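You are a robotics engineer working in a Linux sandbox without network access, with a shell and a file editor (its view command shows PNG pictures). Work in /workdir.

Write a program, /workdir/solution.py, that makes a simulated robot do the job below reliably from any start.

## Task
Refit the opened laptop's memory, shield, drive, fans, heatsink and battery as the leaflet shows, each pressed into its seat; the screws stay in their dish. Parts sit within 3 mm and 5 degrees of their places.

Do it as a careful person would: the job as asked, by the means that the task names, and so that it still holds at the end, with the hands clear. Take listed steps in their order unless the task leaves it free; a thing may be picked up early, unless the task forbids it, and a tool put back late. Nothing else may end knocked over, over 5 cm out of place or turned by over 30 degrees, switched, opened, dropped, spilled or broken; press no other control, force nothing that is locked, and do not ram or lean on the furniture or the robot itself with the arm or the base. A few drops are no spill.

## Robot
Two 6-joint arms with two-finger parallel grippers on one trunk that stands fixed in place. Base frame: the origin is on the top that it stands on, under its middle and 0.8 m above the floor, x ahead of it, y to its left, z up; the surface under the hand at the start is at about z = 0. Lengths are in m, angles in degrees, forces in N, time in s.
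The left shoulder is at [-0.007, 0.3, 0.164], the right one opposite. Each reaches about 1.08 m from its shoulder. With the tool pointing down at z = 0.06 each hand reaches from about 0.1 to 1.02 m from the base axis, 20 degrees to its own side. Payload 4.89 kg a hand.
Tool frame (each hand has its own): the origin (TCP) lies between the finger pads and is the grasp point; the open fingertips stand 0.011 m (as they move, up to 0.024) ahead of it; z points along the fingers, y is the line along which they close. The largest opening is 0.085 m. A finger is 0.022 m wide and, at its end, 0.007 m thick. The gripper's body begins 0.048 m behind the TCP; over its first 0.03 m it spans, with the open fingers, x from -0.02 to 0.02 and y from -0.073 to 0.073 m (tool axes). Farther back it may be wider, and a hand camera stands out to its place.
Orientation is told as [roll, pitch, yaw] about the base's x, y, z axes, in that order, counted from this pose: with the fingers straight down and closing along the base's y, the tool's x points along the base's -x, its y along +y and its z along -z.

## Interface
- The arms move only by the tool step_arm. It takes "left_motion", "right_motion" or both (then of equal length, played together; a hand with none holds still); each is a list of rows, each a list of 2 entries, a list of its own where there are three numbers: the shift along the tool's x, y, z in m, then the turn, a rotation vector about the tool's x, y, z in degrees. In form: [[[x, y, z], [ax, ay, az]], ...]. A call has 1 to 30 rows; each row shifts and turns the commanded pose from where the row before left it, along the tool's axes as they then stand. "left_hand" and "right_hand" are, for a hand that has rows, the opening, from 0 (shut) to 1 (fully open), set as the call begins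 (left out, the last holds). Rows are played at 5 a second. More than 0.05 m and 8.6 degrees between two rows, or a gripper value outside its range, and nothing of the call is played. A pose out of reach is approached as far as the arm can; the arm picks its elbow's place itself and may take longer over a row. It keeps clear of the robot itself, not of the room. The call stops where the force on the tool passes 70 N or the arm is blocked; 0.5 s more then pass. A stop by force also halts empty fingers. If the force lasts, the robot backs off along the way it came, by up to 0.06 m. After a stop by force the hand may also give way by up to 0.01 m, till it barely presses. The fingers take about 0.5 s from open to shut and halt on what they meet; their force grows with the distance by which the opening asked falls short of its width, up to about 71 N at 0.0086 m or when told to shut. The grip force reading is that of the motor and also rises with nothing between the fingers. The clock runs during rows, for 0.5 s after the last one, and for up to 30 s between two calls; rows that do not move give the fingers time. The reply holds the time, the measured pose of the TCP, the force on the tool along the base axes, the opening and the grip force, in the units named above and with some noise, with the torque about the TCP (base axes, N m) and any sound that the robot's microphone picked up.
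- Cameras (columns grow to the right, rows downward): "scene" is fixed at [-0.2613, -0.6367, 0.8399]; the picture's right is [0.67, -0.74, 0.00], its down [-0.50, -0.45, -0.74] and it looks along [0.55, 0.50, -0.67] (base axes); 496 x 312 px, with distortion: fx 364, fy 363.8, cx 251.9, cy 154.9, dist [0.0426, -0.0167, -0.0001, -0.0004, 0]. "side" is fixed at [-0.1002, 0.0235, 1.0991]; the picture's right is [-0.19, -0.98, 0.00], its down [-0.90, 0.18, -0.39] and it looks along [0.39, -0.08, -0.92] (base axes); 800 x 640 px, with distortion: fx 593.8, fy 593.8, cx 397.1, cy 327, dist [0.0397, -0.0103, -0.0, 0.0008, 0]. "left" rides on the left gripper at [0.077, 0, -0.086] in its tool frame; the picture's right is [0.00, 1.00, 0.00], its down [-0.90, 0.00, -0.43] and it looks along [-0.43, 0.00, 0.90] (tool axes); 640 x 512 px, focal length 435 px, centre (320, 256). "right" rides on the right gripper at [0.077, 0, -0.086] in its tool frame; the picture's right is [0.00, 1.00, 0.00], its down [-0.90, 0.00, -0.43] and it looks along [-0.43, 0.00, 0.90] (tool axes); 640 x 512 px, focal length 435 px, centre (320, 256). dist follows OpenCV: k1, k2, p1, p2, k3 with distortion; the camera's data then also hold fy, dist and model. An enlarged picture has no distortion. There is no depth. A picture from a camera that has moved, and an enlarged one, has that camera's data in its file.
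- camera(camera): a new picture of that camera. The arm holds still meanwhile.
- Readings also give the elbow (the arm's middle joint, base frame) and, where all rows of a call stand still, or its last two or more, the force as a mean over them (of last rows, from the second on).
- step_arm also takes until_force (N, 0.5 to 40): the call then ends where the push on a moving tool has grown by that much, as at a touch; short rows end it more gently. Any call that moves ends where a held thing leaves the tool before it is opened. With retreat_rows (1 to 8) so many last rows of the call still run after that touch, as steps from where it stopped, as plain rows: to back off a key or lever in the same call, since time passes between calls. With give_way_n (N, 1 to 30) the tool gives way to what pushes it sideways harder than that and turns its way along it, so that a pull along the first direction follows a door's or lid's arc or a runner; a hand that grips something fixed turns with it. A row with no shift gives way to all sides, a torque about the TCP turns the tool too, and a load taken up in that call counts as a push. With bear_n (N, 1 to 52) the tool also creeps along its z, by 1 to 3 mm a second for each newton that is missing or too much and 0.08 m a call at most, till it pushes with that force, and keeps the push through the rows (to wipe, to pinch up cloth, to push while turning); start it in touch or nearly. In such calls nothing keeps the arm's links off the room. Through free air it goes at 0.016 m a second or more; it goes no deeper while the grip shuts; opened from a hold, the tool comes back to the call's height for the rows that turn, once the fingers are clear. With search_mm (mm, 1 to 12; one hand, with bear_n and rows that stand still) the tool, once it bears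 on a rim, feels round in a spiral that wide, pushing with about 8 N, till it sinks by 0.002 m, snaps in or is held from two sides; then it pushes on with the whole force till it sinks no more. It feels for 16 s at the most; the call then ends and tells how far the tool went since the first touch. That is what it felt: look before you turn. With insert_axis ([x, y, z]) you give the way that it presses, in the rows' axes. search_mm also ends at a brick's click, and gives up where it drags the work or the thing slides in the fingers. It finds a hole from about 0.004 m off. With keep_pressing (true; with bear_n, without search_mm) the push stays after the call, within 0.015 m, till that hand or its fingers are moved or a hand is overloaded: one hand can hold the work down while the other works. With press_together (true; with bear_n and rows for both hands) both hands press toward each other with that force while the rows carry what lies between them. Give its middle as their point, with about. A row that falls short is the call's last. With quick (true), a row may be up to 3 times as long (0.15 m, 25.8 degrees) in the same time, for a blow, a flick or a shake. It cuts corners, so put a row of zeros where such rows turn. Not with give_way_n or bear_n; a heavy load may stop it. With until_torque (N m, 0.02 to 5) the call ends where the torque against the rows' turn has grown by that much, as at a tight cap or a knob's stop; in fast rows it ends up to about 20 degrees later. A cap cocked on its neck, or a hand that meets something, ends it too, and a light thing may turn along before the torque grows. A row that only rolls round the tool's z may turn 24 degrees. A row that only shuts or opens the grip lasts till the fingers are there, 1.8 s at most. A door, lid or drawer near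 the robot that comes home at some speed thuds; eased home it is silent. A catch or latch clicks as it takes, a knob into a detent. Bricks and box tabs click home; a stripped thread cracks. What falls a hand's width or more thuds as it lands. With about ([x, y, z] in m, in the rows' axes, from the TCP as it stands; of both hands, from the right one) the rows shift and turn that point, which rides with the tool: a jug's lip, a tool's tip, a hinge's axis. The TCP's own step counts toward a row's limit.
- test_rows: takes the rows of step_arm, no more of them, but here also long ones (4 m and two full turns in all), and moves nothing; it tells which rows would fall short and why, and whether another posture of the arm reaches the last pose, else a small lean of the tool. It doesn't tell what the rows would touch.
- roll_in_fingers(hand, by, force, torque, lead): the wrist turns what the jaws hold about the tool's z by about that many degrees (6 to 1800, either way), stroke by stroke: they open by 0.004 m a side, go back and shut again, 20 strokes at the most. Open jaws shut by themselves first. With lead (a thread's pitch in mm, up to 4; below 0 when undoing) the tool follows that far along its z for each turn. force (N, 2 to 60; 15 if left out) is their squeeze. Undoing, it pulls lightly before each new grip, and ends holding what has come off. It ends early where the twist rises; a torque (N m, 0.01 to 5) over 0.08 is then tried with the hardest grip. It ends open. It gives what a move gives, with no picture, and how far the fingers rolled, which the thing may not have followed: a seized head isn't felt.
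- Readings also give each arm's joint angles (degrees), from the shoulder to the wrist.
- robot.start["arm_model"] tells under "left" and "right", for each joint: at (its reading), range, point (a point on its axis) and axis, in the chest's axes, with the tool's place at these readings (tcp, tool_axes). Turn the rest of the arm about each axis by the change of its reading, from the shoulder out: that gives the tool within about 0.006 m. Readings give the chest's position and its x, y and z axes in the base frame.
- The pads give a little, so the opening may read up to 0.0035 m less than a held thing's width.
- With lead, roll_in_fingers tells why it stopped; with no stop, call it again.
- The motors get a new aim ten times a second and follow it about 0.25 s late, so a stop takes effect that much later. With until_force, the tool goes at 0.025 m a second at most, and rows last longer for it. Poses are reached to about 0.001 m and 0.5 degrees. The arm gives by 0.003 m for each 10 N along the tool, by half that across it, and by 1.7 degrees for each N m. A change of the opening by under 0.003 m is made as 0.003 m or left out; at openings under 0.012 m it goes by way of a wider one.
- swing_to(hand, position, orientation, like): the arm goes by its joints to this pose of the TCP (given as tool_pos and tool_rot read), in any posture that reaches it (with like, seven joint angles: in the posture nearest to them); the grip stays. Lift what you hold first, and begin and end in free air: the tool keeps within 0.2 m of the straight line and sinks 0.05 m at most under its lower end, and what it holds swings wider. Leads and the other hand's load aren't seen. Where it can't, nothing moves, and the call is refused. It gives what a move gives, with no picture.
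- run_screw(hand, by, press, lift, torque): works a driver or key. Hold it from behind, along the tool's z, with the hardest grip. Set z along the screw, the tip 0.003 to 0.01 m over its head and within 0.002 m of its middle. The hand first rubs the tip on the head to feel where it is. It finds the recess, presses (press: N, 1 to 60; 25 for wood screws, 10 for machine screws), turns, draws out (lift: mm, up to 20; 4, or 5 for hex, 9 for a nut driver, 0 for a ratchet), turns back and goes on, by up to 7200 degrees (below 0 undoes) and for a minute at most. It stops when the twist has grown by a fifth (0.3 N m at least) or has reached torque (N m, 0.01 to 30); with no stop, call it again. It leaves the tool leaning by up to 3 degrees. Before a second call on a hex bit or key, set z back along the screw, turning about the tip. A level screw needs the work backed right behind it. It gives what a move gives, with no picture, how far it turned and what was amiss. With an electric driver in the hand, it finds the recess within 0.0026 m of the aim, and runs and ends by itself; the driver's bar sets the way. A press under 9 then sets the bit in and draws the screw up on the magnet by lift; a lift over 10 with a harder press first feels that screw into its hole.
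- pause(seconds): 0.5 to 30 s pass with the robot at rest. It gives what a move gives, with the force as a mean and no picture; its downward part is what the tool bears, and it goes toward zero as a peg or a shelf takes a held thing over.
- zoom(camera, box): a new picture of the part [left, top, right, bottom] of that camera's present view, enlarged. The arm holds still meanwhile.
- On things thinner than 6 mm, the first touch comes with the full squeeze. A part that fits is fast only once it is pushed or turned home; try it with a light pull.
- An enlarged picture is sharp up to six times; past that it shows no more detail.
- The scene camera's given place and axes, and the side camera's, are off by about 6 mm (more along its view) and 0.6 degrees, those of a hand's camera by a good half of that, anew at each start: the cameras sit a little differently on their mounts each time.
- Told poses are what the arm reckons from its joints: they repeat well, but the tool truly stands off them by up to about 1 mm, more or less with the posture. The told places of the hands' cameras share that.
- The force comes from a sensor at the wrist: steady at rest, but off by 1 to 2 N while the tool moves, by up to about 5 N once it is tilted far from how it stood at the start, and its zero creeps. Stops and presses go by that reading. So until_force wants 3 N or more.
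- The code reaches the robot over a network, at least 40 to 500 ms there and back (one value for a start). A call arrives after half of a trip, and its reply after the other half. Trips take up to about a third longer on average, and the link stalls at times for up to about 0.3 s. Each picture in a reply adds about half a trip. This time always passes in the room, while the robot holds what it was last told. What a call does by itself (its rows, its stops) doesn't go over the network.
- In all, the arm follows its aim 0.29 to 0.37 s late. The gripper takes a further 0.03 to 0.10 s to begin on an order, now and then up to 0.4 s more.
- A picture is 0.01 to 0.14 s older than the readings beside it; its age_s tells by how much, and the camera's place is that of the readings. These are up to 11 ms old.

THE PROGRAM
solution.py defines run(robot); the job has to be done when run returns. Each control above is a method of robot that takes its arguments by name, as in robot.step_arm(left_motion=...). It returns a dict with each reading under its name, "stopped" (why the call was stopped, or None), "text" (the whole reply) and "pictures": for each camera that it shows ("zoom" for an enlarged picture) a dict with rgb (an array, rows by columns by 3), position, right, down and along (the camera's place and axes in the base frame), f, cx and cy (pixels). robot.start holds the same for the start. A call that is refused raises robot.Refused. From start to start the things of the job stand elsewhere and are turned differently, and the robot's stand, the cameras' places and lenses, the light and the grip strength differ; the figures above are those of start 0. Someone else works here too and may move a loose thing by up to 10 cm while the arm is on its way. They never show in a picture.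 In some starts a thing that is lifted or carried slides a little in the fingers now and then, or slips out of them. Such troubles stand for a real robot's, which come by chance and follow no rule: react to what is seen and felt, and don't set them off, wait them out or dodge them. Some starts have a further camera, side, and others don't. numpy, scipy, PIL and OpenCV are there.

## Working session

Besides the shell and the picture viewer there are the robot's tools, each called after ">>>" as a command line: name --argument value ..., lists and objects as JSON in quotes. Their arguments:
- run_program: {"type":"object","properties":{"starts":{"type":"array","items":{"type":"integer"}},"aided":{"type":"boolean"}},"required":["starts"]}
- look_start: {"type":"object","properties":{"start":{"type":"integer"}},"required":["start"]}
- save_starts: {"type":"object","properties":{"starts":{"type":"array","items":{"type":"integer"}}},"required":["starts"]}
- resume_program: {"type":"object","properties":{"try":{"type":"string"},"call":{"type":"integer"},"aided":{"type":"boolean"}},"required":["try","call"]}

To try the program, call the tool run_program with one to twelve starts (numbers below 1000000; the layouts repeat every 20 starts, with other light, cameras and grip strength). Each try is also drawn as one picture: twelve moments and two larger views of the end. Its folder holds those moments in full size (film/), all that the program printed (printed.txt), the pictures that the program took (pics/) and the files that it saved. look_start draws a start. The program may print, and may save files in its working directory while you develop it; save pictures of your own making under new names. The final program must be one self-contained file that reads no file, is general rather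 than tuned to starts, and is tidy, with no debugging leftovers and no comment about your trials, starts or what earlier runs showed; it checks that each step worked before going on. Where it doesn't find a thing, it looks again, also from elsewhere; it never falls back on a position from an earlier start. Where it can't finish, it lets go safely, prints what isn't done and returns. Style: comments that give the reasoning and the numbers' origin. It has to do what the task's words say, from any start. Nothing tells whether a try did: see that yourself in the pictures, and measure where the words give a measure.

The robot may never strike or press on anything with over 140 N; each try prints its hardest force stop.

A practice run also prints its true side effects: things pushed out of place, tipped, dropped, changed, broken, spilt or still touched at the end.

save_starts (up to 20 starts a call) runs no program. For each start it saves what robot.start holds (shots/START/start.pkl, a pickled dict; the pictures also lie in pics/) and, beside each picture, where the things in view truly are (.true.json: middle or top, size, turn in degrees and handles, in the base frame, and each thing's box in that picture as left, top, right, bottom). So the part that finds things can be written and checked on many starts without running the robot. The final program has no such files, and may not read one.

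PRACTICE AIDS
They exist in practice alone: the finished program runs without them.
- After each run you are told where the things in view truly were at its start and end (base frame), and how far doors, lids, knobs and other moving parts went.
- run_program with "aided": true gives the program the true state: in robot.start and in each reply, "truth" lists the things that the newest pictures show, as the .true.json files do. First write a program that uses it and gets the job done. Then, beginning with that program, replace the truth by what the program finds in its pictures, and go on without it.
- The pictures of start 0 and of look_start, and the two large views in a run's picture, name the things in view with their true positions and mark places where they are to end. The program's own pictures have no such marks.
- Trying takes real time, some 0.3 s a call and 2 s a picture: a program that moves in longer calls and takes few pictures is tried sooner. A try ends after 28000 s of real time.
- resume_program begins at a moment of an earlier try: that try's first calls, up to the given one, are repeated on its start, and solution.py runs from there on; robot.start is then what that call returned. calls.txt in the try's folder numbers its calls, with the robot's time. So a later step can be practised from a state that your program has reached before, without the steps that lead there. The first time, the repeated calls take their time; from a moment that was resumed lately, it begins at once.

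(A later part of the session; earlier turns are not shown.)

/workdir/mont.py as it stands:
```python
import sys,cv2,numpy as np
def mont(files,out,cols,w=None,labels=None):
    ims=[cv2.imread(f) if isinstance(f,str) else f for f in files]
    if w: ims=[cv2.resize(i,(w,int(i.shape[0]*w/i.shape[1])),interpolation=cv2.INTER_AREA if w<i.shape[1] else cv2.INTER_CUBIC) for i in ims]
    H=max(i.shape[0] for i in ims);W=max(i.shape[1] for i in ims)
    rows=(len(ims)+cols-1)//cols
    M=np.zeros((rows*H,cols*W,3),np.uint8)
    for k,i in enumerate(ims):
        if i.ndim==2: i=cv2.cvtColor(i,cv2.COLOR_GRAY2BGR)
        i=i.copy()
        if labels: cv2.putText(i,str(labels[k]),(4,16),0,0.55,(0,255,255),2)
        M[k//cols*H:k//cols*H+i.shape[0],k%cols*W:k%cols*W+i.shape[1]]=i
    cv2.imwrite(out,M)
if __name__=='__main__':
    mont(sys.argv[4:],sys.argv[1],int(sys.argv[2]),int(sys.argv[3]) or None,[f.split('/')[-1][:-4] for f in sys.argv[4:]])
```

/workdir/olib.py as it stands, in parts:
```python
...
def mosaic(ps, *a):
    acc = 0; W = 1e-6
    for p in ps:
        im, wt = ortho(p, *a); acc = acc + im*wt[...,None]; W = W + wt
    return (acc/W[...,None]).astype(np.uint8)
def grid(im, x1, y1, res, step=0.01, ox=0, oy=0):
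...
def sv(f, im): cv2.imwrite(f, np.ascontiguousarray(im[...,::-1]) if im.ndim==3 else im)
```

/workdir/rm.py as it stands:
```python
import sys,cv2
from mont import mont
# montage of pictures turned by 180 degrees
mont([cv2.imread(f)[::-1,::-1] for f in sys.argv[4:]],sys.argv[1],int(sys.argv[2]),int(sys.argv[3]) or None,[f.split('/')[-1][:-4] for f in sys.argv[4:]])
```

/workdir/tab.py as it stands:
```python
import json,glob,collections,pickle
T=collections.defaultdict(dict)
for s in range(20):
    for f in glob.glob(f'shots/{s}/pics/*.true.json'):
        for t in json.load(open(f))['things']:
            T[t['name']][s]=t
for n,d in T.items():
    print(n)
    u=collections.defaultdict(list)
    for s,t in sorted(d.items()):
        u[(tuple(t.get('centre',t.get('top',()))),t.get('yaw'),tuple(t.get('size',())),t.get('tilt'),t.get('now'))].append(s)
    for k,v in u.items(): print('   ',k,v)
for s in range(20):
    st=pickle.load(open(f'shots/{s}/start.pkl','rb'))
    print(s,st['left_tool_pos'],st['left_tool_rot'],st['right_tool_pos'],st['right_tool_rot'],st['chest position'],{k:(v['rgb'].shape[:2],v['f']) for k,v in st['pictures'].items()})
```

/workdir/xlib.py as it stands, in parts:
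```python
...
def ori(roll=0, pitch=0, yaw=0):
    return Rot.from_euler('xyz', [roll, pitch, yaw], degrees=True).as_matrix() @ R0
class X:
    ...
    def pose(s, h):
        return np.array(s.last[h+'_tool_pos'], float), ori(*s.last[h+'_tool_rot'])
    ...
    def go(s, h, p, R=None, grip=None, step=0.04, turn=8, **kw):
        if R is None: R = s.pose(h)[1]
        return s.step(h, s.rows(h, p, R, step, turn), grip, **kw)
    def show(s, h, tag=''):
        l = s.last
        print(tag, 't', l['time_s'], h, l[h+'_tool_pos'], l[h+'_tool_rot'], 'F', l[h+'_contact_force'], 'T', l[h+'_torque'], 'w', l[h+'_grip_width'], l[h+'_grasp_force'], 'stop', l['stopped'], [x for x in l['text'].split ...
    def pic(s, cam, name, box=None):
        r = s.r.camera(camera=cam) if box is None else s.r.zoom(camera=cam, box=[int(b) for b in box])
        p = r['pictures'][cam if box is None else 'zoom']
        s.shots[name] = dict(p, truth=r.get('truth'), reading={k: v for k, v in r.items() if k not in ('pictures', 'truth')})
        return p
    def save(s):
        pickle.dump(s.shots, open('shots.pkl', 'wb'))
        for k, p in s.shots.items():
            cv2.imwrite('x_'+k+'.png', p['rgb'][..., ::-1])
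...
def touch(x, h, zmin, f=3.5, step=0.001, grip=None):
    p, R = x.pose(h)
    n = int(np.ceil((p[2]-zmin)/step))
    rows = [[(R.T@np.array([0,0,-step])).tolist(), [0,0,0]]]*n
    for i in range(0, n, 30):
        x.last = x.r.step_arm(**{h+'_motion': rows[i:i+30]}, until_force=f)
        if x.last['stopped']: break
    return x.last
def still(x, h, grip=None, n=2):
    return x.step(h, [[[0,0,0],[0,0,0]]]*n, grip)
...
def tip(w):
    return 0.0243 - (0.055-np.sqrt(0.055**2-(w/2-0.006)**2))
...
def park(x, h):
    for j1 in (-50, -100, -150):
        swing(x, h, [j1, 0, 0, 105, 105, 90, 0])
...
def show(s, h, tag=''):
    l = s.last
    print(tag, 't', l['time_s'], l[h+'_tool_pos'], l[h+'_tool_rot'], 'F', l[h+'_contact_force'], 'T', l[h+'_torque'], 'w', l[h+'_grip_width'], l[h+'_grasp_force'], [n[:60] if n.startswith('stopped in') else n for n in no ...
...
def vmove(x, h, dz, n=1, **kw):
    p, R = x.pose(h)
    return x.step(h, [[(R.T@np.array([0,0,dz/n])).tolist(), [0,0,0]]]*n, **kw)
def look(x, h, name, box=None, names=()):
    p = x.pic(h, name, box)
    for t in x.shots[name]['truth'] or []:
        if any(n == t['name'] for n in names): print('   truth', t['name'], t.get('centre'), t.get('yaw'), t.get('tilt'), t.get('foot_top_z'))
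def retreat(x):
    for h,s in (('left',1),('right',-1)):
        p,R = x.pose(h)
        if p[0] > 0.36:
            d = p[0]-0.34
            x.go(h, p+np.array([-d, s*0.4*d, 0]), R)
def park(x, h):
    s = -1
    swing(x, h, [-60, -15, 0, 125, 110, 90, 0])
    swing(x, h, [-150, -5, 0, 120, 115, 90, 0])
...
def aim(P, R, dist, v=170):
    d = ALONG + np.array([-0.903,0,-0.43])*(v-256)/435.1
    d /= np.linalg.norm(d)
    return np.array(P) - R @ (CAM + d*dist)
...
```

View /workdir/v/a.png

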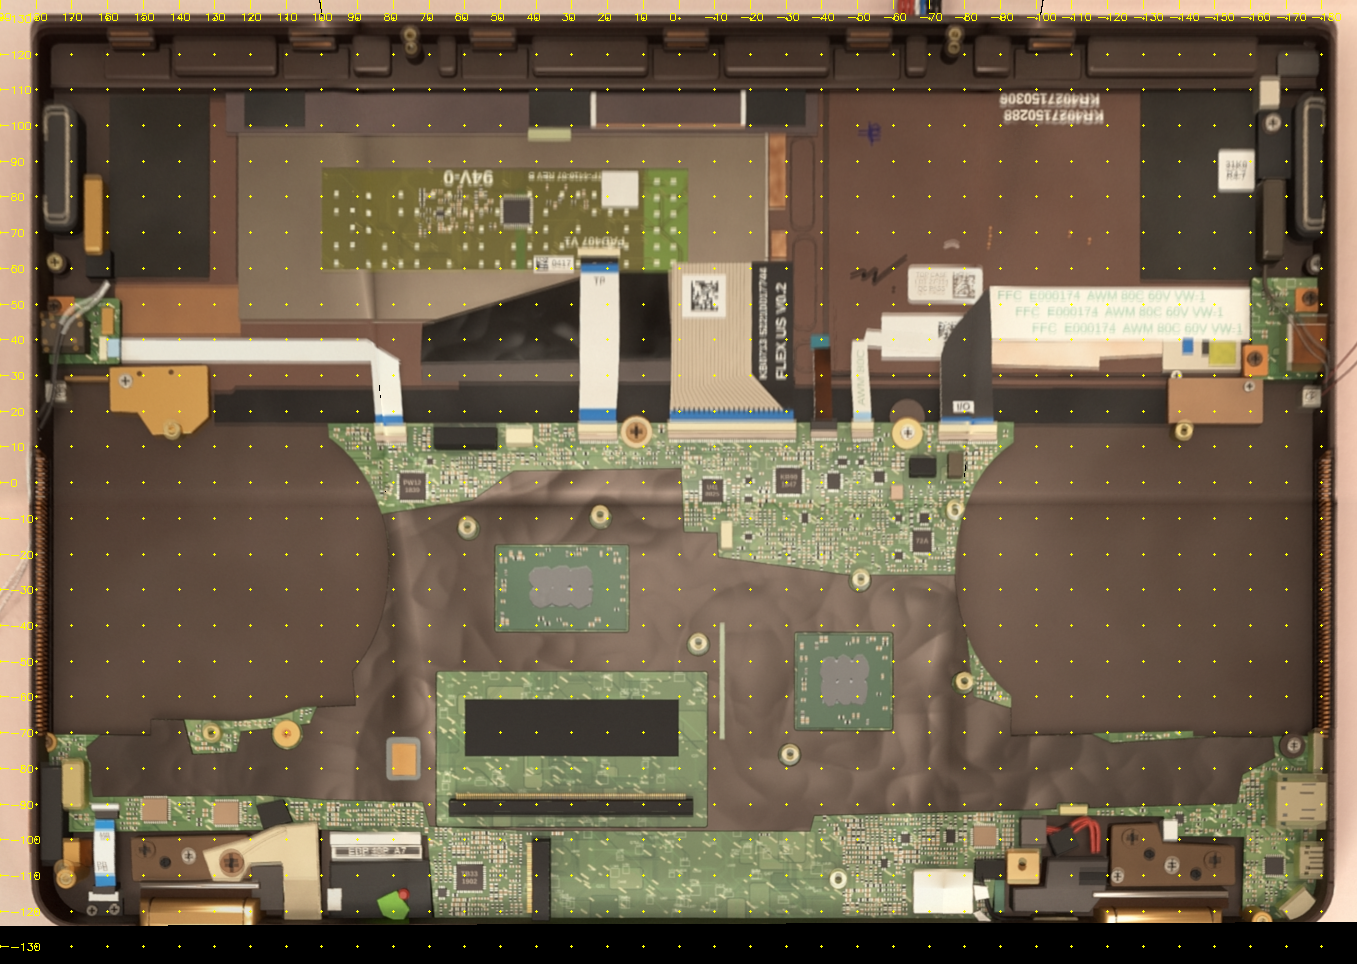

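View /workdir/v/b.png

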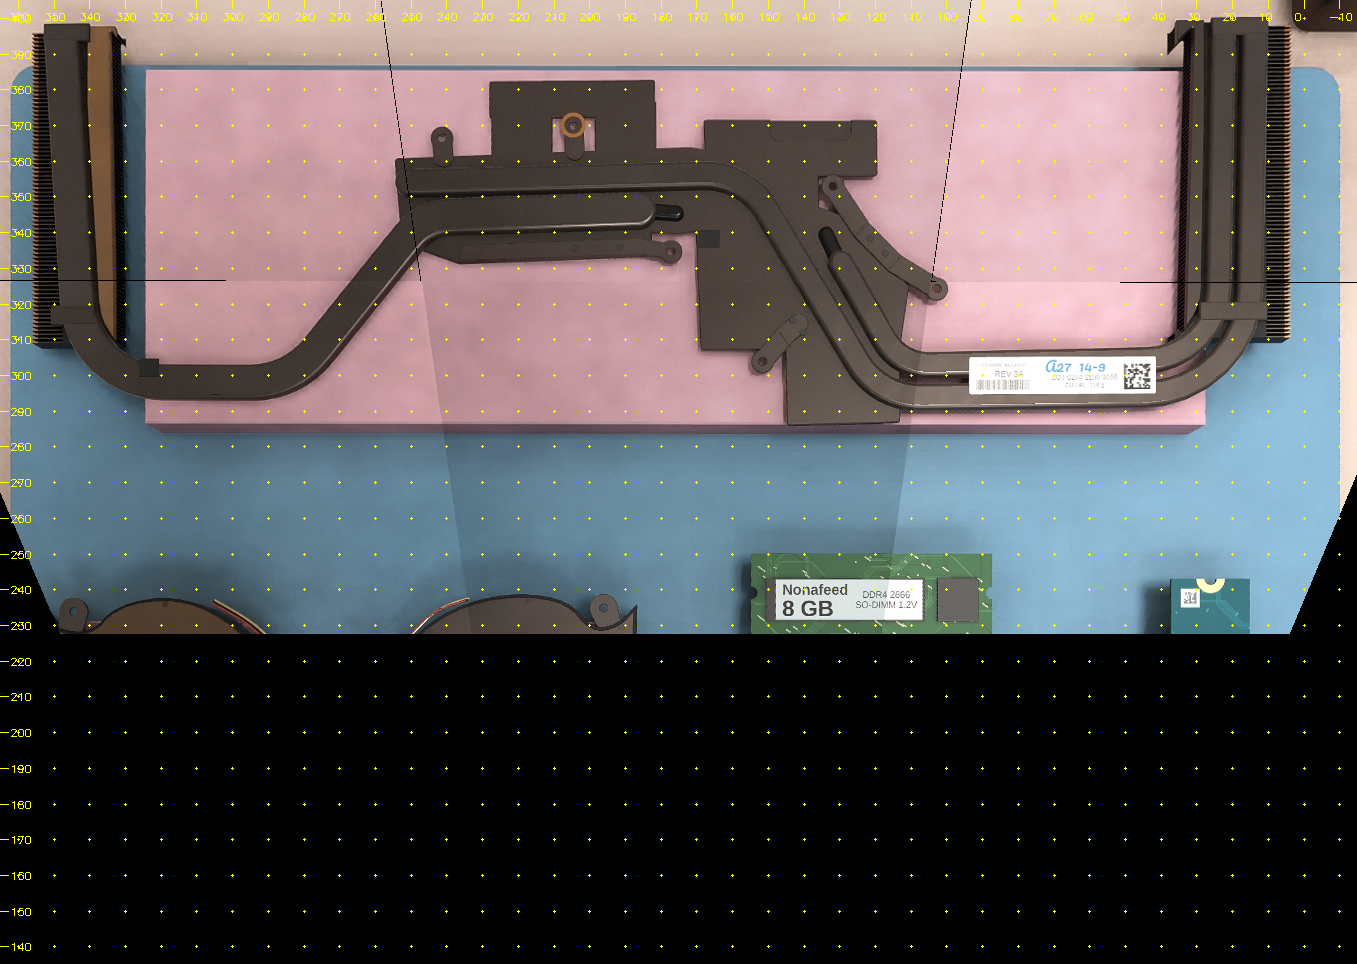

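```bash
cd /workdir && cat > mk2.py <<'E'
from ba import *
C,P,x=pickle.load(open('ba_parts.pkl','rb'))
ps=[C[k] for k in C if k[0] in 'a' and '_' in k]
im=mosaic(ps,0.135,0.265,-0.005,0.365,0.018,0.00025)
sv('v/b.png',grid(im,0.265,0.365,0.00025,0.01))
E
python3 mk2.py; python3 rm.py v/c.png 1 1280 runs/008_start4/x_leafabove.png; python3 tab.py | head -60
```

```text
memory module
    ((0.235, 0.12, 0.016), -90.0, (0.067, 0.03, 0.003), 0, None) [0, 1, 4, 5, 6, 7, 9, 10, 13, 15, 17, 19]
    ((0.228, 0.734, 0.016), -91.0, (0.067, 0.03, 0.003), 0, None) [2]
    ((0.228, 0.127, 0.016), -91.0, (0.067, 0.03, 0.003), 0, None) [3]
    ((0.229, 0.121, 0.016), -90.0, (0.067, 0.03, 0.003), 0, None) [8]
    ((0.228, 0.118, 0.016), -90.0, (0.067, 0.03, 0.003), 0, None) [11]
    ((0.281, 0.48, 0.016), -89.0, (0.067, 0.03, 0.003), 0, None) [12]
    ((0.282, 0.471, 0.016), -89.0, (0.067, 0.03, 0.003), 0, None) [14]
    ((0.228, 0.132, 0.016), -91.0, (0.067, 0.03, 0.003), 0, None) [16]
    ((0.227, 0.735, 0.016), -92.0, (0.067, 0.03, 0.003), 0, None) [18]
memory shield
    ((0.17, 0.12, 0.013), -90.0, (0.074, 0.043, 0.004), 0, None) [0, 1, 4, 5, 6, 7, 9, 10, 13, 15, 17, 19]
    ((0.163, 0.734, 0.013), -91.0, (0.074, 0.043, 0.004), 0, None) [2]
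    ((0.163, 0.129, 0.013), -91.0, (0.074, 0.043, 0.004), 0, None) [3]
    ((0.163, 0.122, 0.013), -90.0, (0.074, 0.043, 0.004), 0, None) [8]
    ((0.163, 0.118, 0.013), -90.0, (0.074, 0.043, 0.004), 0, None) [11]
    ((0.216, 0.479, 0.013), -89.0, (0.074, 0.043, 0.004), 0, None) [12]
    ((0.217, 0.47, 0.013), -89.0, (0.074, 0.043, 0.004), 0, None) [14]
    ((0.163, 0.133, 0.013), -91.0, (0.074, 0.043, 0.004), 0, None) [16]
    ((0.162, 0.738, 0.013), -92.0, (0.074, 0.043, 0.004), 0, None) [18]
teal ssd
    ((0.203, 0.025, 0.016), 0.0, (0.08, 0.022, 0.002), 0, None) [0, 1, 4, 5, 6, 7, 9, 10, 13, 15, 17, 19]
    ((0.196, 0.639, 0.016), -1.0, (0.08, 0.022, 0.002), 0, None) [2]
    ((0.194, 0.033, 0.016), -1.0, (0.08, 0.022, 0.002), 0, None) [3]
    ((0.196, 0.026, 0.016), 0.0, (0.08, 0.022, 0.002), 0, None) [8]
    ((0.196, 0.023, 0.016), 0.0, (0.08, 0.022, 0.002), 0, None) [11]
    ((0.251, 0.385, 0.016), 1.0, (0.08, 0.022, 0.002), 0, None) [12]
    ((0.252, 0.376, 0.016), 1.0, (0.08, 0.022, 0.002), 0, None) [14]
    ((0.195, 0.037, 0.016), -1.0, (0.08, 0.022, 0.002), 0, None) [16]
    ((0.191, 0.642, 0.016), -2.0, (0.08, 0.022, 0.002), 0, None) [18]
brown cooling fan
    ((0.191, 0.317, 0.018), -90.0, (0.071, 0.091, 0.006), 0, None) [0, 1, 4, 5, 6, 7, 9, 10, 13, 15, 17, 19]
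    ((0.186, 0.931, 0.018), -91.0, (0.071, 0.091, 0.006), 0, None) [2]
    ((0.189, 0.325, 0.018), -91.0, (0.071, 0.091, 0.006), 0, None) [3]
    ((0.186, 0.319, 0.018), -90.0, (0.071, 0.091, 0.006), 0, None) [8]
    ((0.185, 0.315, 0.018), -90.0, (0.071, 0.091, 0.006), 0, None) [11]
    ((0.233, 0.677, 0.018), -89.0, (0.071, 0.091, 0.006), 0, None) [12]
    ((0.235, 0.668, 0.018), -89.0, (0.071, 0.091, 0.006), 0, None) [14]
    ((0.187, 0.329, 0.018), -91.0, (0.071, 0.091, 0.006), 0, None) [16]
    ((0.19, 0.934, 0.018), -92.0, (0.071, 0.091, 0.006), 0, None) [18]
black cooling fan
    ((0.195, 0.227, 0.018), -90.0, (0.081, 0.086, 0.006), 0, None) [0, 1, 4, 5, 6, 7, 9, 10, 13, 15, 17, 19]
    ((0.189, 0.841, 0.018), -91.0, (0.081, 0.086, 0.006), 0, None) [2]
    ((0.19, 0.235, 0.018), -91.0, (0.081, 0.086, 0.006), 0, None) [3]
    ((0.189, 0.228, 0.018), -90.0, (0.081, 0.086, 0.006), 0, None) [8]
    ((0.188, 0.225, 0.018), -90.0, (0.081, 0.086, 0.006), 0, None) [11]
    ((0.239, 0.586, 0.018), -89.0, (0.081, 0.086, 0.006), 0, None) [12]
    ((0.24, 0.577, 0.018), -89.0, (0.081, 0.086, 0.006), 0, None) [14]
    ((0.19, 0.239, 0.018), -91.0, (0.081, 0.086, 0.006), 0, None) [16]
    ((0.191, 0.843, 0.018), -92.0, (0.081, 0.086, 0.006), 0, None) [18]
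heatsink
    ((0.342, 0.181, 0.016), -90.0, (0.353, 0.113, 0.007), 1, None) [0, 1, 4, 5, 6, 7, 9, 10, 13, 15, 17, 19]
    ((0.336, 0.793, 0.016), -91.0, (0.353, 0.113, 0.007), 1, None) [2]
    ((0.337, 0.186, 0.016), -91.0, (0.353, 0.113, 0.007), 1, None) [3]
    ((0.336, 0.181, 0.016), -90.0, (0.353, 0.113, 0.007), 1, None) [8]
    ((0.336, 0.178, 0.016), -90.0, (0.353, 0.113, 0.007), 1, None) [11]
    ((0.387, 0.543, 0.016), -89.0, (0.353, 0.113, 0.007), 1, None) [12]
    ((0.388, 0.534, 0.016), -89.0, (0.353, 0.113, 0.007), 1, None) [14]
    ((0.336, 0.191, 0.016), -91.0, (0.353, 0.113, 0.007), 1, None) [16]
    ((0.336, 0.792, 0.016), -92.0, (0.353, 0.113, 0.007), 1, None) [18]
```

View /workdir/v/b.png

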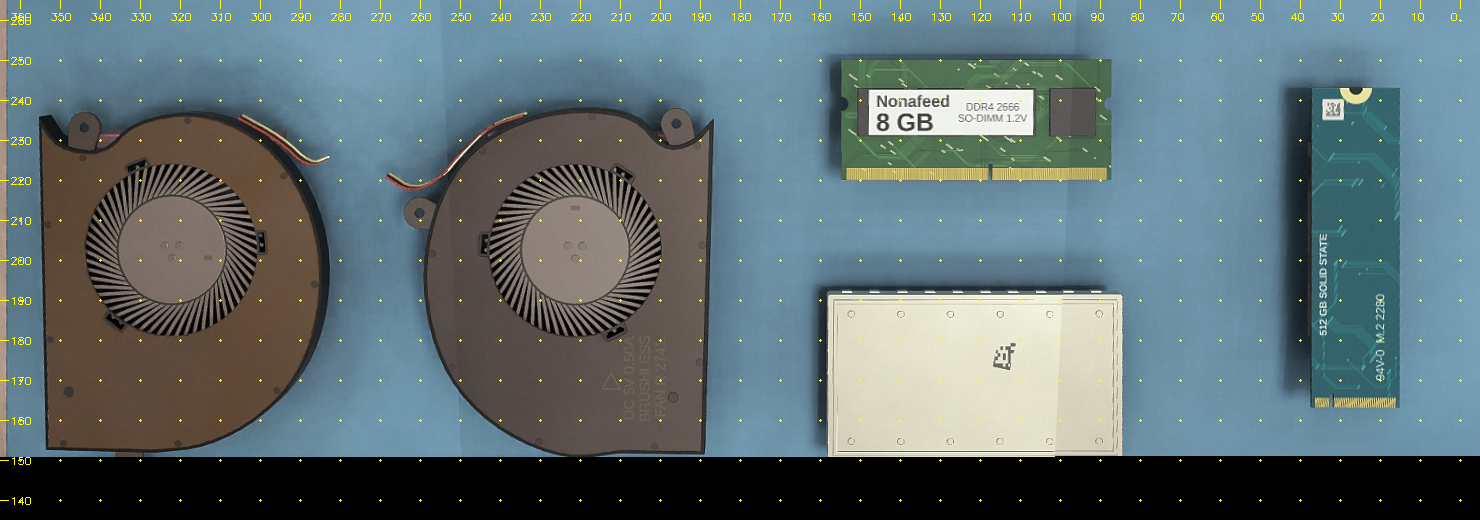

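View /workdir/v/c.png

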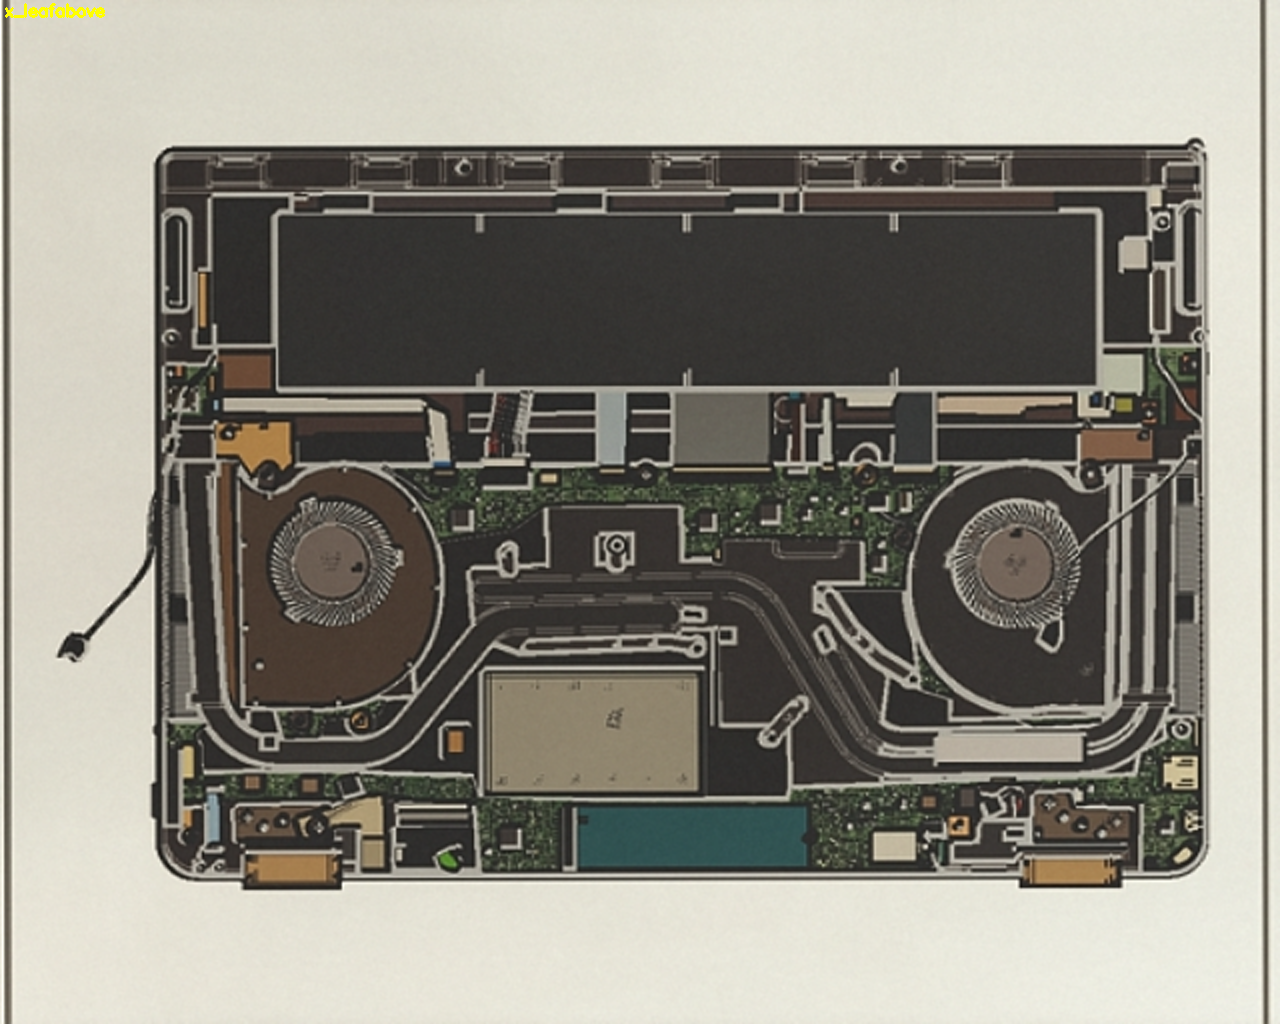

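```bash
cd /workdir && python3 mont.py v/a.png 4 480 runs/004_start4/x_leafA[0-3].png runs/004_start4/x_leafB[0-3].png
```

```text
(no output)
```

View /workdir/v/a.png

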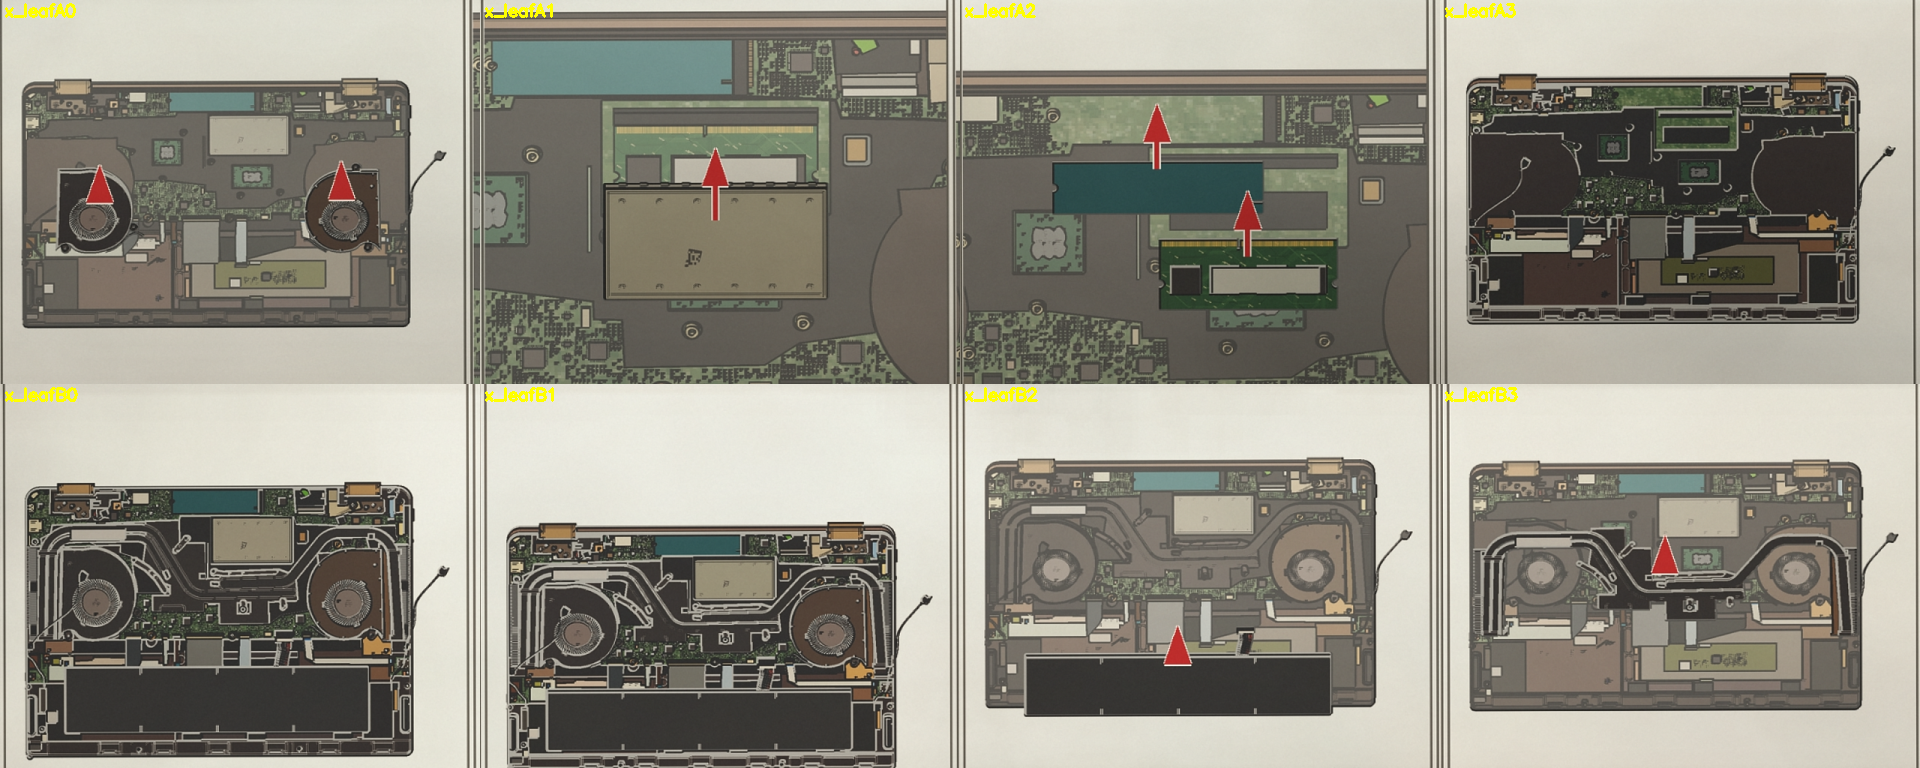

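```bash
cd /workdir && cat >> xlib.py <<'E'
def tgo(x, h, T, R, w, grip=None, **kw):
    """put the middle between the fingertips (at opening w) at T"""
    return x.go(h, np.array(T, float) - R[:, 2]*tip(w), R, grip, **kw)
def tipz(x, h):
    p, R = x.pose(h)
    return (p + R[:, 2]*tip(x.last[h+'_grip_width']))*1000
def pick(x, h, T, R, w, wopen, squeeze=0.006, name=None):
    T = np.array(T, float)
    tgo(x, h, T+[0,0,0.05], R, w, wopen/0.085); tgo(x, h, T+[0,0,0.015], R, w, step=0.02)
    tgo(x, h, T, R, w, step=0.004, until_force=6); x.show(h, 'down')
    still(x, h, (w-0.0005)/0.085, 4); still(x, h, max(0, w-squeeze)/0.085, 4); x.show(h, 'grip'); print('   tip', tipz(x, h))
    vmove(x, h, 0.01, 3); vmove(x, h, 0.035, 3); still(x, h, n=3); x.show(h, 'lifted')
    if name: look(x, h, name+'_held', names=[name])
def place(x, h, xy, R, w, name, z=0.022, wopen=None):
    tgo(x, h, [*xy, 0.055], R, w, step=0.02); tgo(x, h, [*xy, z], R, w, step=0.01);  tgo(x, h, [*xy, z], R, w); x.show(h, 'hover')
    look(x, h, name+'_hover', names=[name])
    touch(x, h, 0.015, step=0.0007); x.show(h, 'touch'); print('   tip', tipz(x, h))
    look(x, h, name+'_touch', names=[name])
    still(x, h, min(1, (wopen or w+0.005)/0.085), 4); x.show(h, 'open')
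    vmove(x, h, 0.03, 4)
    look(x, h, name+'_free', names=[name])
def press(x, h, xy, R, name, z=0.025, forces=(15, 30, 50)):
    tgo(x, h, [*xy, 0.04], R, 0.0, 0.0); still(x, h, 0.0, 2); tgo(x, h, [*xy, z], R, 0.0, step=0.01)
    touch(x, h, 0.025); x.show(h, 'ptouch'); print('   tip', tipz(x, h))
    for f in forces:
        x.last = x.r.step_arm(**{h+'_motion': [[[0,0,0],[0,0,0]]]*8}, bear_n=f); x.show(h, 'bear %d'%f)
    vmove(x, h, 0.02, 4); 
    touch(x, h, 0.025); print('   tip after', tipz(x, h))
    vmove(x, h, 0.04, 4, grip=1)
    look(x, h, name+'_pressed', names=[name])
def LA(x, y): return np.array([0.30+x/1000-0.0003, -0.30+y/1000+0.0012])
E
cat > e8.py <<'E'
def run(robot):
    x = X(robot); h = 'left'
    retreat(x); park(x, 'right')
    n = 'memory module'; print('==', n)
    pick(x, h, [0.235,0.12,0.0125], ori(), 0.067, 0.078, name=n)
    place(x, h, LA(-73.5,30), ori(), 0.067, n)
    press(x, h, LA(-73.5,30), ori(), n)
    n = 'teal ssd'; print('==', n)
    pick(x, h, [0.203,0.025,0.0125], ori(), 0.022, 0.036, name=n)
    place(x, h, LA(-111.5,-4.7), ori(0,0,-90), 0.022, n, z=0.025)
    press(x, h, LA(-111.5,-4.7), ori(0,0,-90), n)
    n = 'memory shield'; print('==', n)
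    x.go(h, [0.2,0,0.1], ori())
    pick(x, h, [0.170,0.12,0.0112], ori(), 0.074, 0.085, name=n)
    place(x, h, LA(-75,30), ori(), 0.074, n)
    press(x, h, LA(-75,30), ori(), n)
    x.go(h, aim([0.21,-0.285,0.012], ori(), 0.17), ori()); x.pic(h, 'end')
    x.save()
E
cat xlib.py e8.py > solution.py
```

```text
(no output)
```

>>> run_program --starts '[4]' --aided true

```text
start 4: the program ran to its end; ended at 150 s after 94 calls; force stops 0; side effects: none; picture: runs/016_start4/film.png
truly, at the start (base frame, m): memory module middle [0.235, 0.12, 0.016], turned -90.0 degrees; memory shield middle [0.17, 0.12, 0.013], turned -90.0 degrees; teal ssd middle [0.203, 0.025, 0.016], turned 0.0 degrees; brown cooling fan middle [0.191, 0.317, 0.018], turned -90.0 degrees; black cooling fan middle [0.195, 0.227, 0.018], turned -90.0 degrees; heatsink middle [0.342, 0.181, 0.016], turned -90.0 degrees; laptop battery middle [0.474, -0.43, 0.005], turned -90.0 degrees; keyboard ribbon cable middle [0.338, -0.314, 0.009], turned to -0.0 degrees (shut 0.0, open 50.0); sensor ribbon cable middle [0.327, -0.35, 0.01], turned to -0.0 degrees (shut 0.0, open 50.0); backlight ribbon cable middle [0.326, -0.339, 0.01], turned to -0.0 degrees (shut 0.0, open 50.0); usb board ribbon cable middle [0.331, -0.38, 0.009], turned to -0.0 degrees (shut 0.0, open 50.0); red antenna lead middle [0.362, -0.503, 0.045], turned to 150.0 degrees (shut 0.0, open 150.0); touchpad ribbon cable middle [0.338, -0.276, 0.009], turned to -0.0 degrees (shut 0.0, open 50.0); keyboard connector latch middle [0.314, -0.314, 0.012], turned to -0.0 degrees (shut 0.0, open 90.0); laptop lid middle [0.299, -0.3, 0.003], turned to -0.0 degrees (shut 0.0, open 135.0); opened laptop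 middle [0.298, -0.3, 0.012], turned -90.0 degrees
truly, at the end (base frame, m): memory module middle [0.224, -0.269, 0.012], turned -90.0 degrees; memory shield middle [0.225, -0.269, 0.014], turned -90.0 degrees; teal ssd middle [0.186, -0.303, 0.012], turned -90.0 degrees; brown cooling fan middle [0.191, 0.317, 0.018], turned -90.0 degrees; black cooling fan middle [0.195, 0.227, 0.018], turned -90.0 degrees; heatsink middle [0.342, 0.181, 0.016], turned -90.0 degrees; laptop battery middle [0.474, -0.43, 0.005], turned -90.0 degrees; opened laptop middle [0.295, -0.3, 0.012], turned -90.0 degrees; laptop lid middle [0.296, -0.3, 0.003], turned to -0.0 degrees (shut 0.0, open 135.0); touchpad connector latch middle [0.311, -0.276, 0.012], turned to -0.0 degrees (shut 0.0, open 90.0); keyboard connector latch middle [0.311, -0.313, 0.012], turned to -0.0 degrees (shut 0.0, open 90.0); backlight connector latch middle [0.312, -0.339, 0.012], turned to -0.0 degrees (shut 0.0, open 90.0); touchpad ribbon cable middle [0.334, -0.276, 0.009], turned to -0.0 degrees (shut 0.0, open 50.0); sensor connector latch middle [0.312, -0.35, 0.012], turned to -0.0 degrees (shut 0.0, open 90.0); audio board connector latch middle [0.31, -0.218, 0.012], turned to -0.0 degrees (shut 0.0, open 90.0); keyboard ribbon cable middle [0.335, -0.314, 0.009], turned to 0.0 degrees (shut 0.0, open 50.0)
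truly, parts that move: keyboard ribbon cable turns from 0 (shut) to 50 (open) degrees: -0 at the start, -0 to -0 on the way, 0 at the end; sensor ribbon cable turns from 0 (shut) to 50 (open) degrees: -0 at the start, -0 to -0 on the way, -0 at the end; backlight ribbon cable turns from 0 (shut) to 50 (open) degrees: -0 at the start, -0 to -0 on the way, -0 at the end; usb board ribbon cable turns from 0 (shut) to 50 (open) degrees: -0 at the start, -0 to -0 on the way, -0 at the end; red antenna lead turns from 0 (shut) to 150 (open) degrees: 150 at the start, 150 to 150 on the way, 150 at the end; touchpad ribbon cable turns from 0 (shut) to 50 (open) degrees: -0 at the start, -0 to -0 on the way, -0 at the end; keyboard connector latch turns from 0 (shut) to 90 (open) degrees: -0 at the start, -0 to -0 on the way, -0 at the end; laptop lid turns from 0 (shut) to 135 (open) degrees: -0 at the start, -0 to -0 on the way, -0 at the end
l ssd [0.189, -0.304, 0.013] -90.0 0 [0.012, 0.015]
ptouch t 88.6 [0.1882, -0.3042, 0.038] [-0.5, 0.0, -90.0] F [0.8, -0.2, 0.1] T [0.02, 0.12, 0.0] w 0.0 40.9 ['heard: snap', 'stopped in row 14 (left hand): the force on the tool changed']
   tip [ 187.9908 -304.2      14.0292]
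bear 15 t 90.9 [0.1882, -0.3042, 0.0367] [-0.4, -0.2, -90.0] F [-0.9, 0.8, 15.0] T [0.11, 0.12, 0.0] w 0.0 40.6 []
bear 30 t 93.3 [0.1882, -0.3043, 0.0365] [-0.4, 0.0, -90.0] F [-2.6, 9.1, 30.0] T [0.34, 0.16, 0.0] w 0.0 40.3 []
bear 50 t 95.6 [0.1882, -0.3043, 0.0363] [-0.4, -0.1, -90.0] F [-4.5, 15.9, 49.5] T [0.44, 0.2, 0.01] w 0.0 40.8 []
   tip after [ 188.1326 -304.3      13.0288]
   truth teal ssd [0.186, -0.303, 0.012] -90.0 0 [0.011, 0.013]
== memory shield
down t 107.7 [0.1701, 0.1201, 0.0256] [0.2, 0.0, 0.0] F [1.0, -0.3, 0.2] T [0.03, 0.15, 0.0] w 0.0848 0.0 []
grip t 111.2 [0.17, 0.1202, 0.0259] [0.1, 0.0, 0.0] F [-1.5, 2.5, 6.5] T [-0.13, 0.1, -0.05] w 0.0743 45.5 []
   tip [170.     120.2255  11.2715]
lifted t 115.2 [0.1699, 0.1203, 0.0706] [0.2, 0.0, 0.0] F [0.0, -0.3, -0.5] T [0.03, 0.0, -0.01] w 0.0743 45.2 []
   truth memory shield [0.17, 0.12, 0.058] -90.0 0 [0.056, 0.06]
hover t 122.6 [0.2254, -0.2684, 0.0361] [0.2, 0.0, 0.0] F [0.7, -0.4, 0.0] T [0.04, 0.1, 0.0] w 0.0743 45.3 []
   truth memory shield [0.225, -0.269, 0.024] -90.0 0 [0.022, 0.026]
touch t 126.9 [0.2251, -0.2686, 0.0277] [0.1, 0.0, 0.0] F [-0.2, -0.1, 0.9] T [-0.01, -0.04, 0.01] w 0.0743 45.5 ['stopped in row 17 (left hand): the force on the tool changed']
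   tip [ 225.1    -268.5745   13.0715]
   truth memory shield [0.225, -0.268, 0.015] -90.0 0 [0.013, 0.017]
open t 128.8 [0.2251, -0.2686, 0.0277] [0.1, 0.0, 0.0] F [-0.2, -0.3, 0.1] T [0.02, -0.03, 0.01] w 0.0788 0.0 []
   truth memory shield [0.225, -0.268, 0.014] -90.0 4 [0.01, 0.017]
ptouch t 137.5 [0.2248, -0.2688, 0.0402] [0.1, 0.0, 0.0] F [0.1, -0.3, 0.3] T [0.05, 0.01, 0.0] w 0.0 41.0 ['stopped in row 12 (left hand): the force on the tool changed']
   tip [ 224.8    -268.7582   16.2283]
bear 15 t 139.8 [0.2249, -0.2688, 0.0397] [0.1, 0.2, 0.0] F [-1.2, 4.0, 15.6] T [0.22, 0.19, -0.05] w 0.0 40.7 []
bear 30 t 142.2 [0.2251, -0.2687, 0.0397] [0.0, 0.5, -0.1] F [-3.0, 9.4, 30.7] T [0.26, 0.36, -0.09] w 0.0 40.8 []
bear 50 t 144.5 [0.2253, -0.2688, 0.0395] [0.0, 0.8, -0.2] F [-4.8, 14.9, 50.5] T [0.46, 0.65, -0.14] w 0.0 40.6 []
   tip after [ 224.9835 -269.0423   16.3284]
   truth memory shield [0.225, -0.269, 0.014] -90.0 4 [0.01, 0.017]
```

```bash
cd /workdir && cat runs/016_start4/printed.txt | cut -c1-260 | head -60; cd runs/016_start4; python3 ../../mont.py ../../v/a.png 3 600 x_memory\ module_free.png x_memory\ module_pressed.png "x_teal ssd_touch.png" "x_teal ssd_free.png" "x_teal ssd_pressed.png" "x_memory shield_touch.png" "x_memory shield_free.png" "x_memory shield_pressed.png" x_end.png
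```

```text
swing right [-60.1, -14.9, 0.0, 124.9, 109.8, 90.0, -0.1] [0.3548, -0.6638, 0.1987] None
swing right [-150.1, -4.9, 0.0, 119.8, 114.7, 89.9, -0.2] [-0.2357, -0.745, 0.1801] None
== memory module
down t 11.8 [0.2349, 0.1198, 0.0295] [0.0, 0.0, 0.0] F [0.3, -0.6, 0.3] T [0.07, 0.04, 0.01] w 0.0783 0.1 []
grip t 15.3 [0.2349, 0.1198, 0.0296] [0.1, 0.0, 0.0] F [0.0, -0.1, -0.4] T [0.01, 0.01, 0.0] w 0.0672 47.1 []
   tip [234.9    119.8294  12.7265]
lifted t 19.4 [0.2345, 0.1204, 0.0742] [0.0, 0.0, 0.0] F [0.1, -0.6, -0.6] T [0.09, 0.01, -0.01] w 0.0672 47.7 []
   truth memory module [0.235, 0.12, 0.061] -90.0 1 [0.059, 0.063]
hover t 26.9 [0.2258, -0.2687, 0.0388] [0.0, 0.0, 0.0] F [-0.1, 0.2, -0.1] T [-0.03, 0.0, 0.0] w 0.0672 47.0 []
   truth memory module [0.226, -0.269, 0.026] -90.0 1 [0.024, 0.028]
touch t 31.8 [0.226, -0.2689, 0.0274] [0.0, 0.0, 0.0] F [0.6, 0.1, 0.5] T [-0.01, 0.05, 0.0] w 0.0672 47.5 ['stopped in row 20 (left hand): the force on the tool changed']
   tip [ 226.     -268.9      10.5265]
   truth memory module [0.226, -0.269, 0.015] -90.0 1 [0.013, 0.016]
open t 33.7 [0.226, -0.2689, 0.0274] [0.0, 0.0, 0.0] F [0.0, -0.3, 0.3] T [0.03, 0.01, 0.0] w 0.0729 0.0 []
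   truth memory module [0.226, -0.269, 0.013] -90.0 0 [0.012, 0.015]
ptouch t 42.6 [0.2259, -0.2694, 0.0385] [0.0, 0.0, 0.0] F [0.4, 0.2, 0.2] T [-0.03, 0.06, 0.01] w 0.0 41.1 ['stopped in row 13 (left hand): the force on the tool changed']
   tip [ 225.9    -269.4      14.5283]
bear 15 t 44.9 [0.2264, -0.2699, 0.038] [-0.2, -0.1, 0.0] F [-1.4, 2.7, 14.5] T [-0.03, 0.02, 0.01] w 0.0 41.2 []
bear 30 t 47.2 [0.2265, -0.2698, 0.0376] [-0.3, -0.2, 0.0] F [-3.5, 7.0, 29.9] T [0.16, 0.06, 0.01] w 0.0 40.6 []
bear 50 t 49.6 [0.2261, -0.2696, 0.0368] [-0.1, -0.2, 0.0] F [-6.4, 16.5, 50.2] T [0.37, 0.09, 0.03] w 0.0 40.5 ['heard: snap']
   tip after [ 226.6    -269.5      13.3283]
   truth memory module [0.227, -0.269, 0.012] -90.0 0 [0.011, 0.013]
== teal ssd
down t 59.5 [0.2028, 0.0248, 0.0364] [0.0, 0.0, 0.0] F [0.5, -0.1, -0.2] T [0.01, 0.07, 0.01] w 0.0367 0.0 []
grip t 63.0 [0.2028, 0.0248, 0.0364] [0.0, 0.0, 0.0] F [0.7, -0.2, -0.1] T [0.01, 0.1, 0.0] w 0.0221 43.8 []
   tip [202.8     24.8     12.3323]
lifted t 67.0 [0.2026, 0.025, 0.0815] [0.0, 0.0, 0.0] F [0.3, -0.1, -0.5] T [0.0, 0.04, 0.0] w 0.0221 44.0 []
   truth teal ssd [0.203, 0.025, 0.061] 0.0 0 [0.06, 0.062]
hover t 73.8 [0.1883, -0.3039, 0.0494] [0.1, -0.1, -90.0] F [0.1, -0.3, -0.5] T [0.02, 0.02, 0.0] w 0.0221 44.2 []
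   truth teal ssd [0.189, -0.304, 0.029] -90.0 0 [0.028, 0.03]
touch t 78.1 [0.1887, -0.3037, 0.0405] [0.0, -0.1, -90.0] F [0.1, -0.4, 0.8] T [0.04, 0.01, 0.0] w 0.0221 44.3 ['stopped in row 17 (left hand): the force on the tool changed']
   tip [ 188.7    -303.742    16.4324]
   truth teal ssd [0.189, -0.304, 0.02] -90.0 0 [0.019, 0.021]
open t 80.1 [0.1887, -0.3037, 0.0405] [0.1, -0.1, -90.0] F [0.2, -0.5, 0.2] T [0.06, 0.01, 0.0] w 0.0275 0.0 []
   truth teal ssd [0.189, -0.304, 0.013] -90.0 0 [0.012, 0.015]
ptouch t 88.6 [0.1882, -0.3042, 0.038] [-0.5, 0.0, -90.0] F [0.8, -0.2, 0.1] T [0.02, 0.12, 0.0] w 0.0 40.9 ['heard: snap', 'stopped in row 14 (left hand): the force on the tool changed']
   tip [ 187.9908 -304.2      14.0292]
bear 15 t 90.9 [0.1882, -0.3042, 0.0367] [-0.4, -0.2, -90.0] F [-0.9, 0.8, 15.0] T [0.11, 0.12, 0.0] w 0.0 40.6 []
bear 30 t 93.3 [0.1882, -0.3043, 0.0365] [-0.4, 0.0, -90.0] F [-2.6, 9.1, 30.0] T [0.34, 0.16, 0.0] w 0.0 40.3 []
bear 50 t 95.6 [0.1882, -0.3043, 0.0363] [-0.4, -0.1, -90.0] F [-4.5, 15.9, 49.5] T [0.44, 0.2, 0.01] w 0.0 40.8 []
   tip after [ 188.1326 -304.3      13.0288]
   truth teal ssd [0.186, -0.303, 0.012] -90.0 0 [0.011, 0.013]
== memory shield
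down t 107.7 [0.1701, 0.1201, 0.0256] [0.2, 0.0, 0.0] F [1.0, -0.3, 0.2] T [0.03, 0.15, 0.0] w 0.0848 0.0 []
grip t 111.2 [0.17, 0.1202, 0.0259] [0.1, 0.0, 0.0] F [-1.5, 2.5, 6.5] T [-0.13, 0.1, -0.05] w 0.0743 45.5 []
   tip [170.     120.2255  11.2715]
lifted t 115.2 [0.1699, 0.1203, 0.0706] [0.2, 0.0, 0.0] F [0.0, -0.3, -0.5] T [0.03, 0.0, -0.01] w 0.0743 45.2 []
   truth memory shield [0.17, 0.12, 0.058] -90.0 0 [0.056, 0.06]
hover t 122.6 [0.2254, -0.2684, 0.0361] [0.2, 0.0, 0.0] F [0.7, -0.4, 0.0] T [0.04, 0.1, 0.0] w 0.0743 45.3 []
   truth memory shield [0.225, -0.269, 0.024] -90.0 0 [0.022, 0.026]
touch t 126.9 [0.2251, -0.2686, 0.0277] [0.1, 0.0, 0.0] F [-0.2, -0.1, 0.9] T [-0.01, -0.04, 0.01] w 0.0743 45.5 ['stopped in row 17 (left hand): the force on the tool changed']
   tip [ 225.1    -268.5745   13.0715]
   truth memory shield [0.225, -0.268, 0.015] -90.0 0 [0.013, 0.017]
open t 128.8 [0.2251, -0.2686, 0.0277] [0.1, 0.0, 0.0] F [-0.2, -0.3, 0.1] T [0.02, -0.03, 0.01] w 0.0788 0.0 []
   truth memory shield [0.225, -0.268, 0.014] -90.0 4 [0.01, 0.017]
ptouch t 137.5 [0.2248, -0.2688, 0.0402] [0.1, 0.0, 0.0] F [0.1, -0.3, 0.3] T [0.05, 0.01, 0.0] w 0.0 41.0 ['stopped in row 12 (left hand): the force on the tool changed']
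   tip [ 224.8    -268.7582   16.2283]
bear 15 t 139.8 [0.2249, -0.2688, 0.0397] [0.1, 0.2, 0.0] F [-1.2, 4.0, 15.6] T [0.22, 0.19, -0.05] w 0.0 40.7 []
bear 30 t 142.2 [0.2251, -0.2687, 0.0397] [0.0, 0.5, -0.1] F [-3.0, 9.4, 30.7] T [0.26, 0.36, -0.09] w 0.0 40.8 []
bear 50 t 144.5 [0.2253, -0.2688, 0.0395] [0.0, 0.8, -0.2] F [-4.8, 14.9, 50.5] T [0.46, 0.65, -0.14] w 0.0 40.6 []
```

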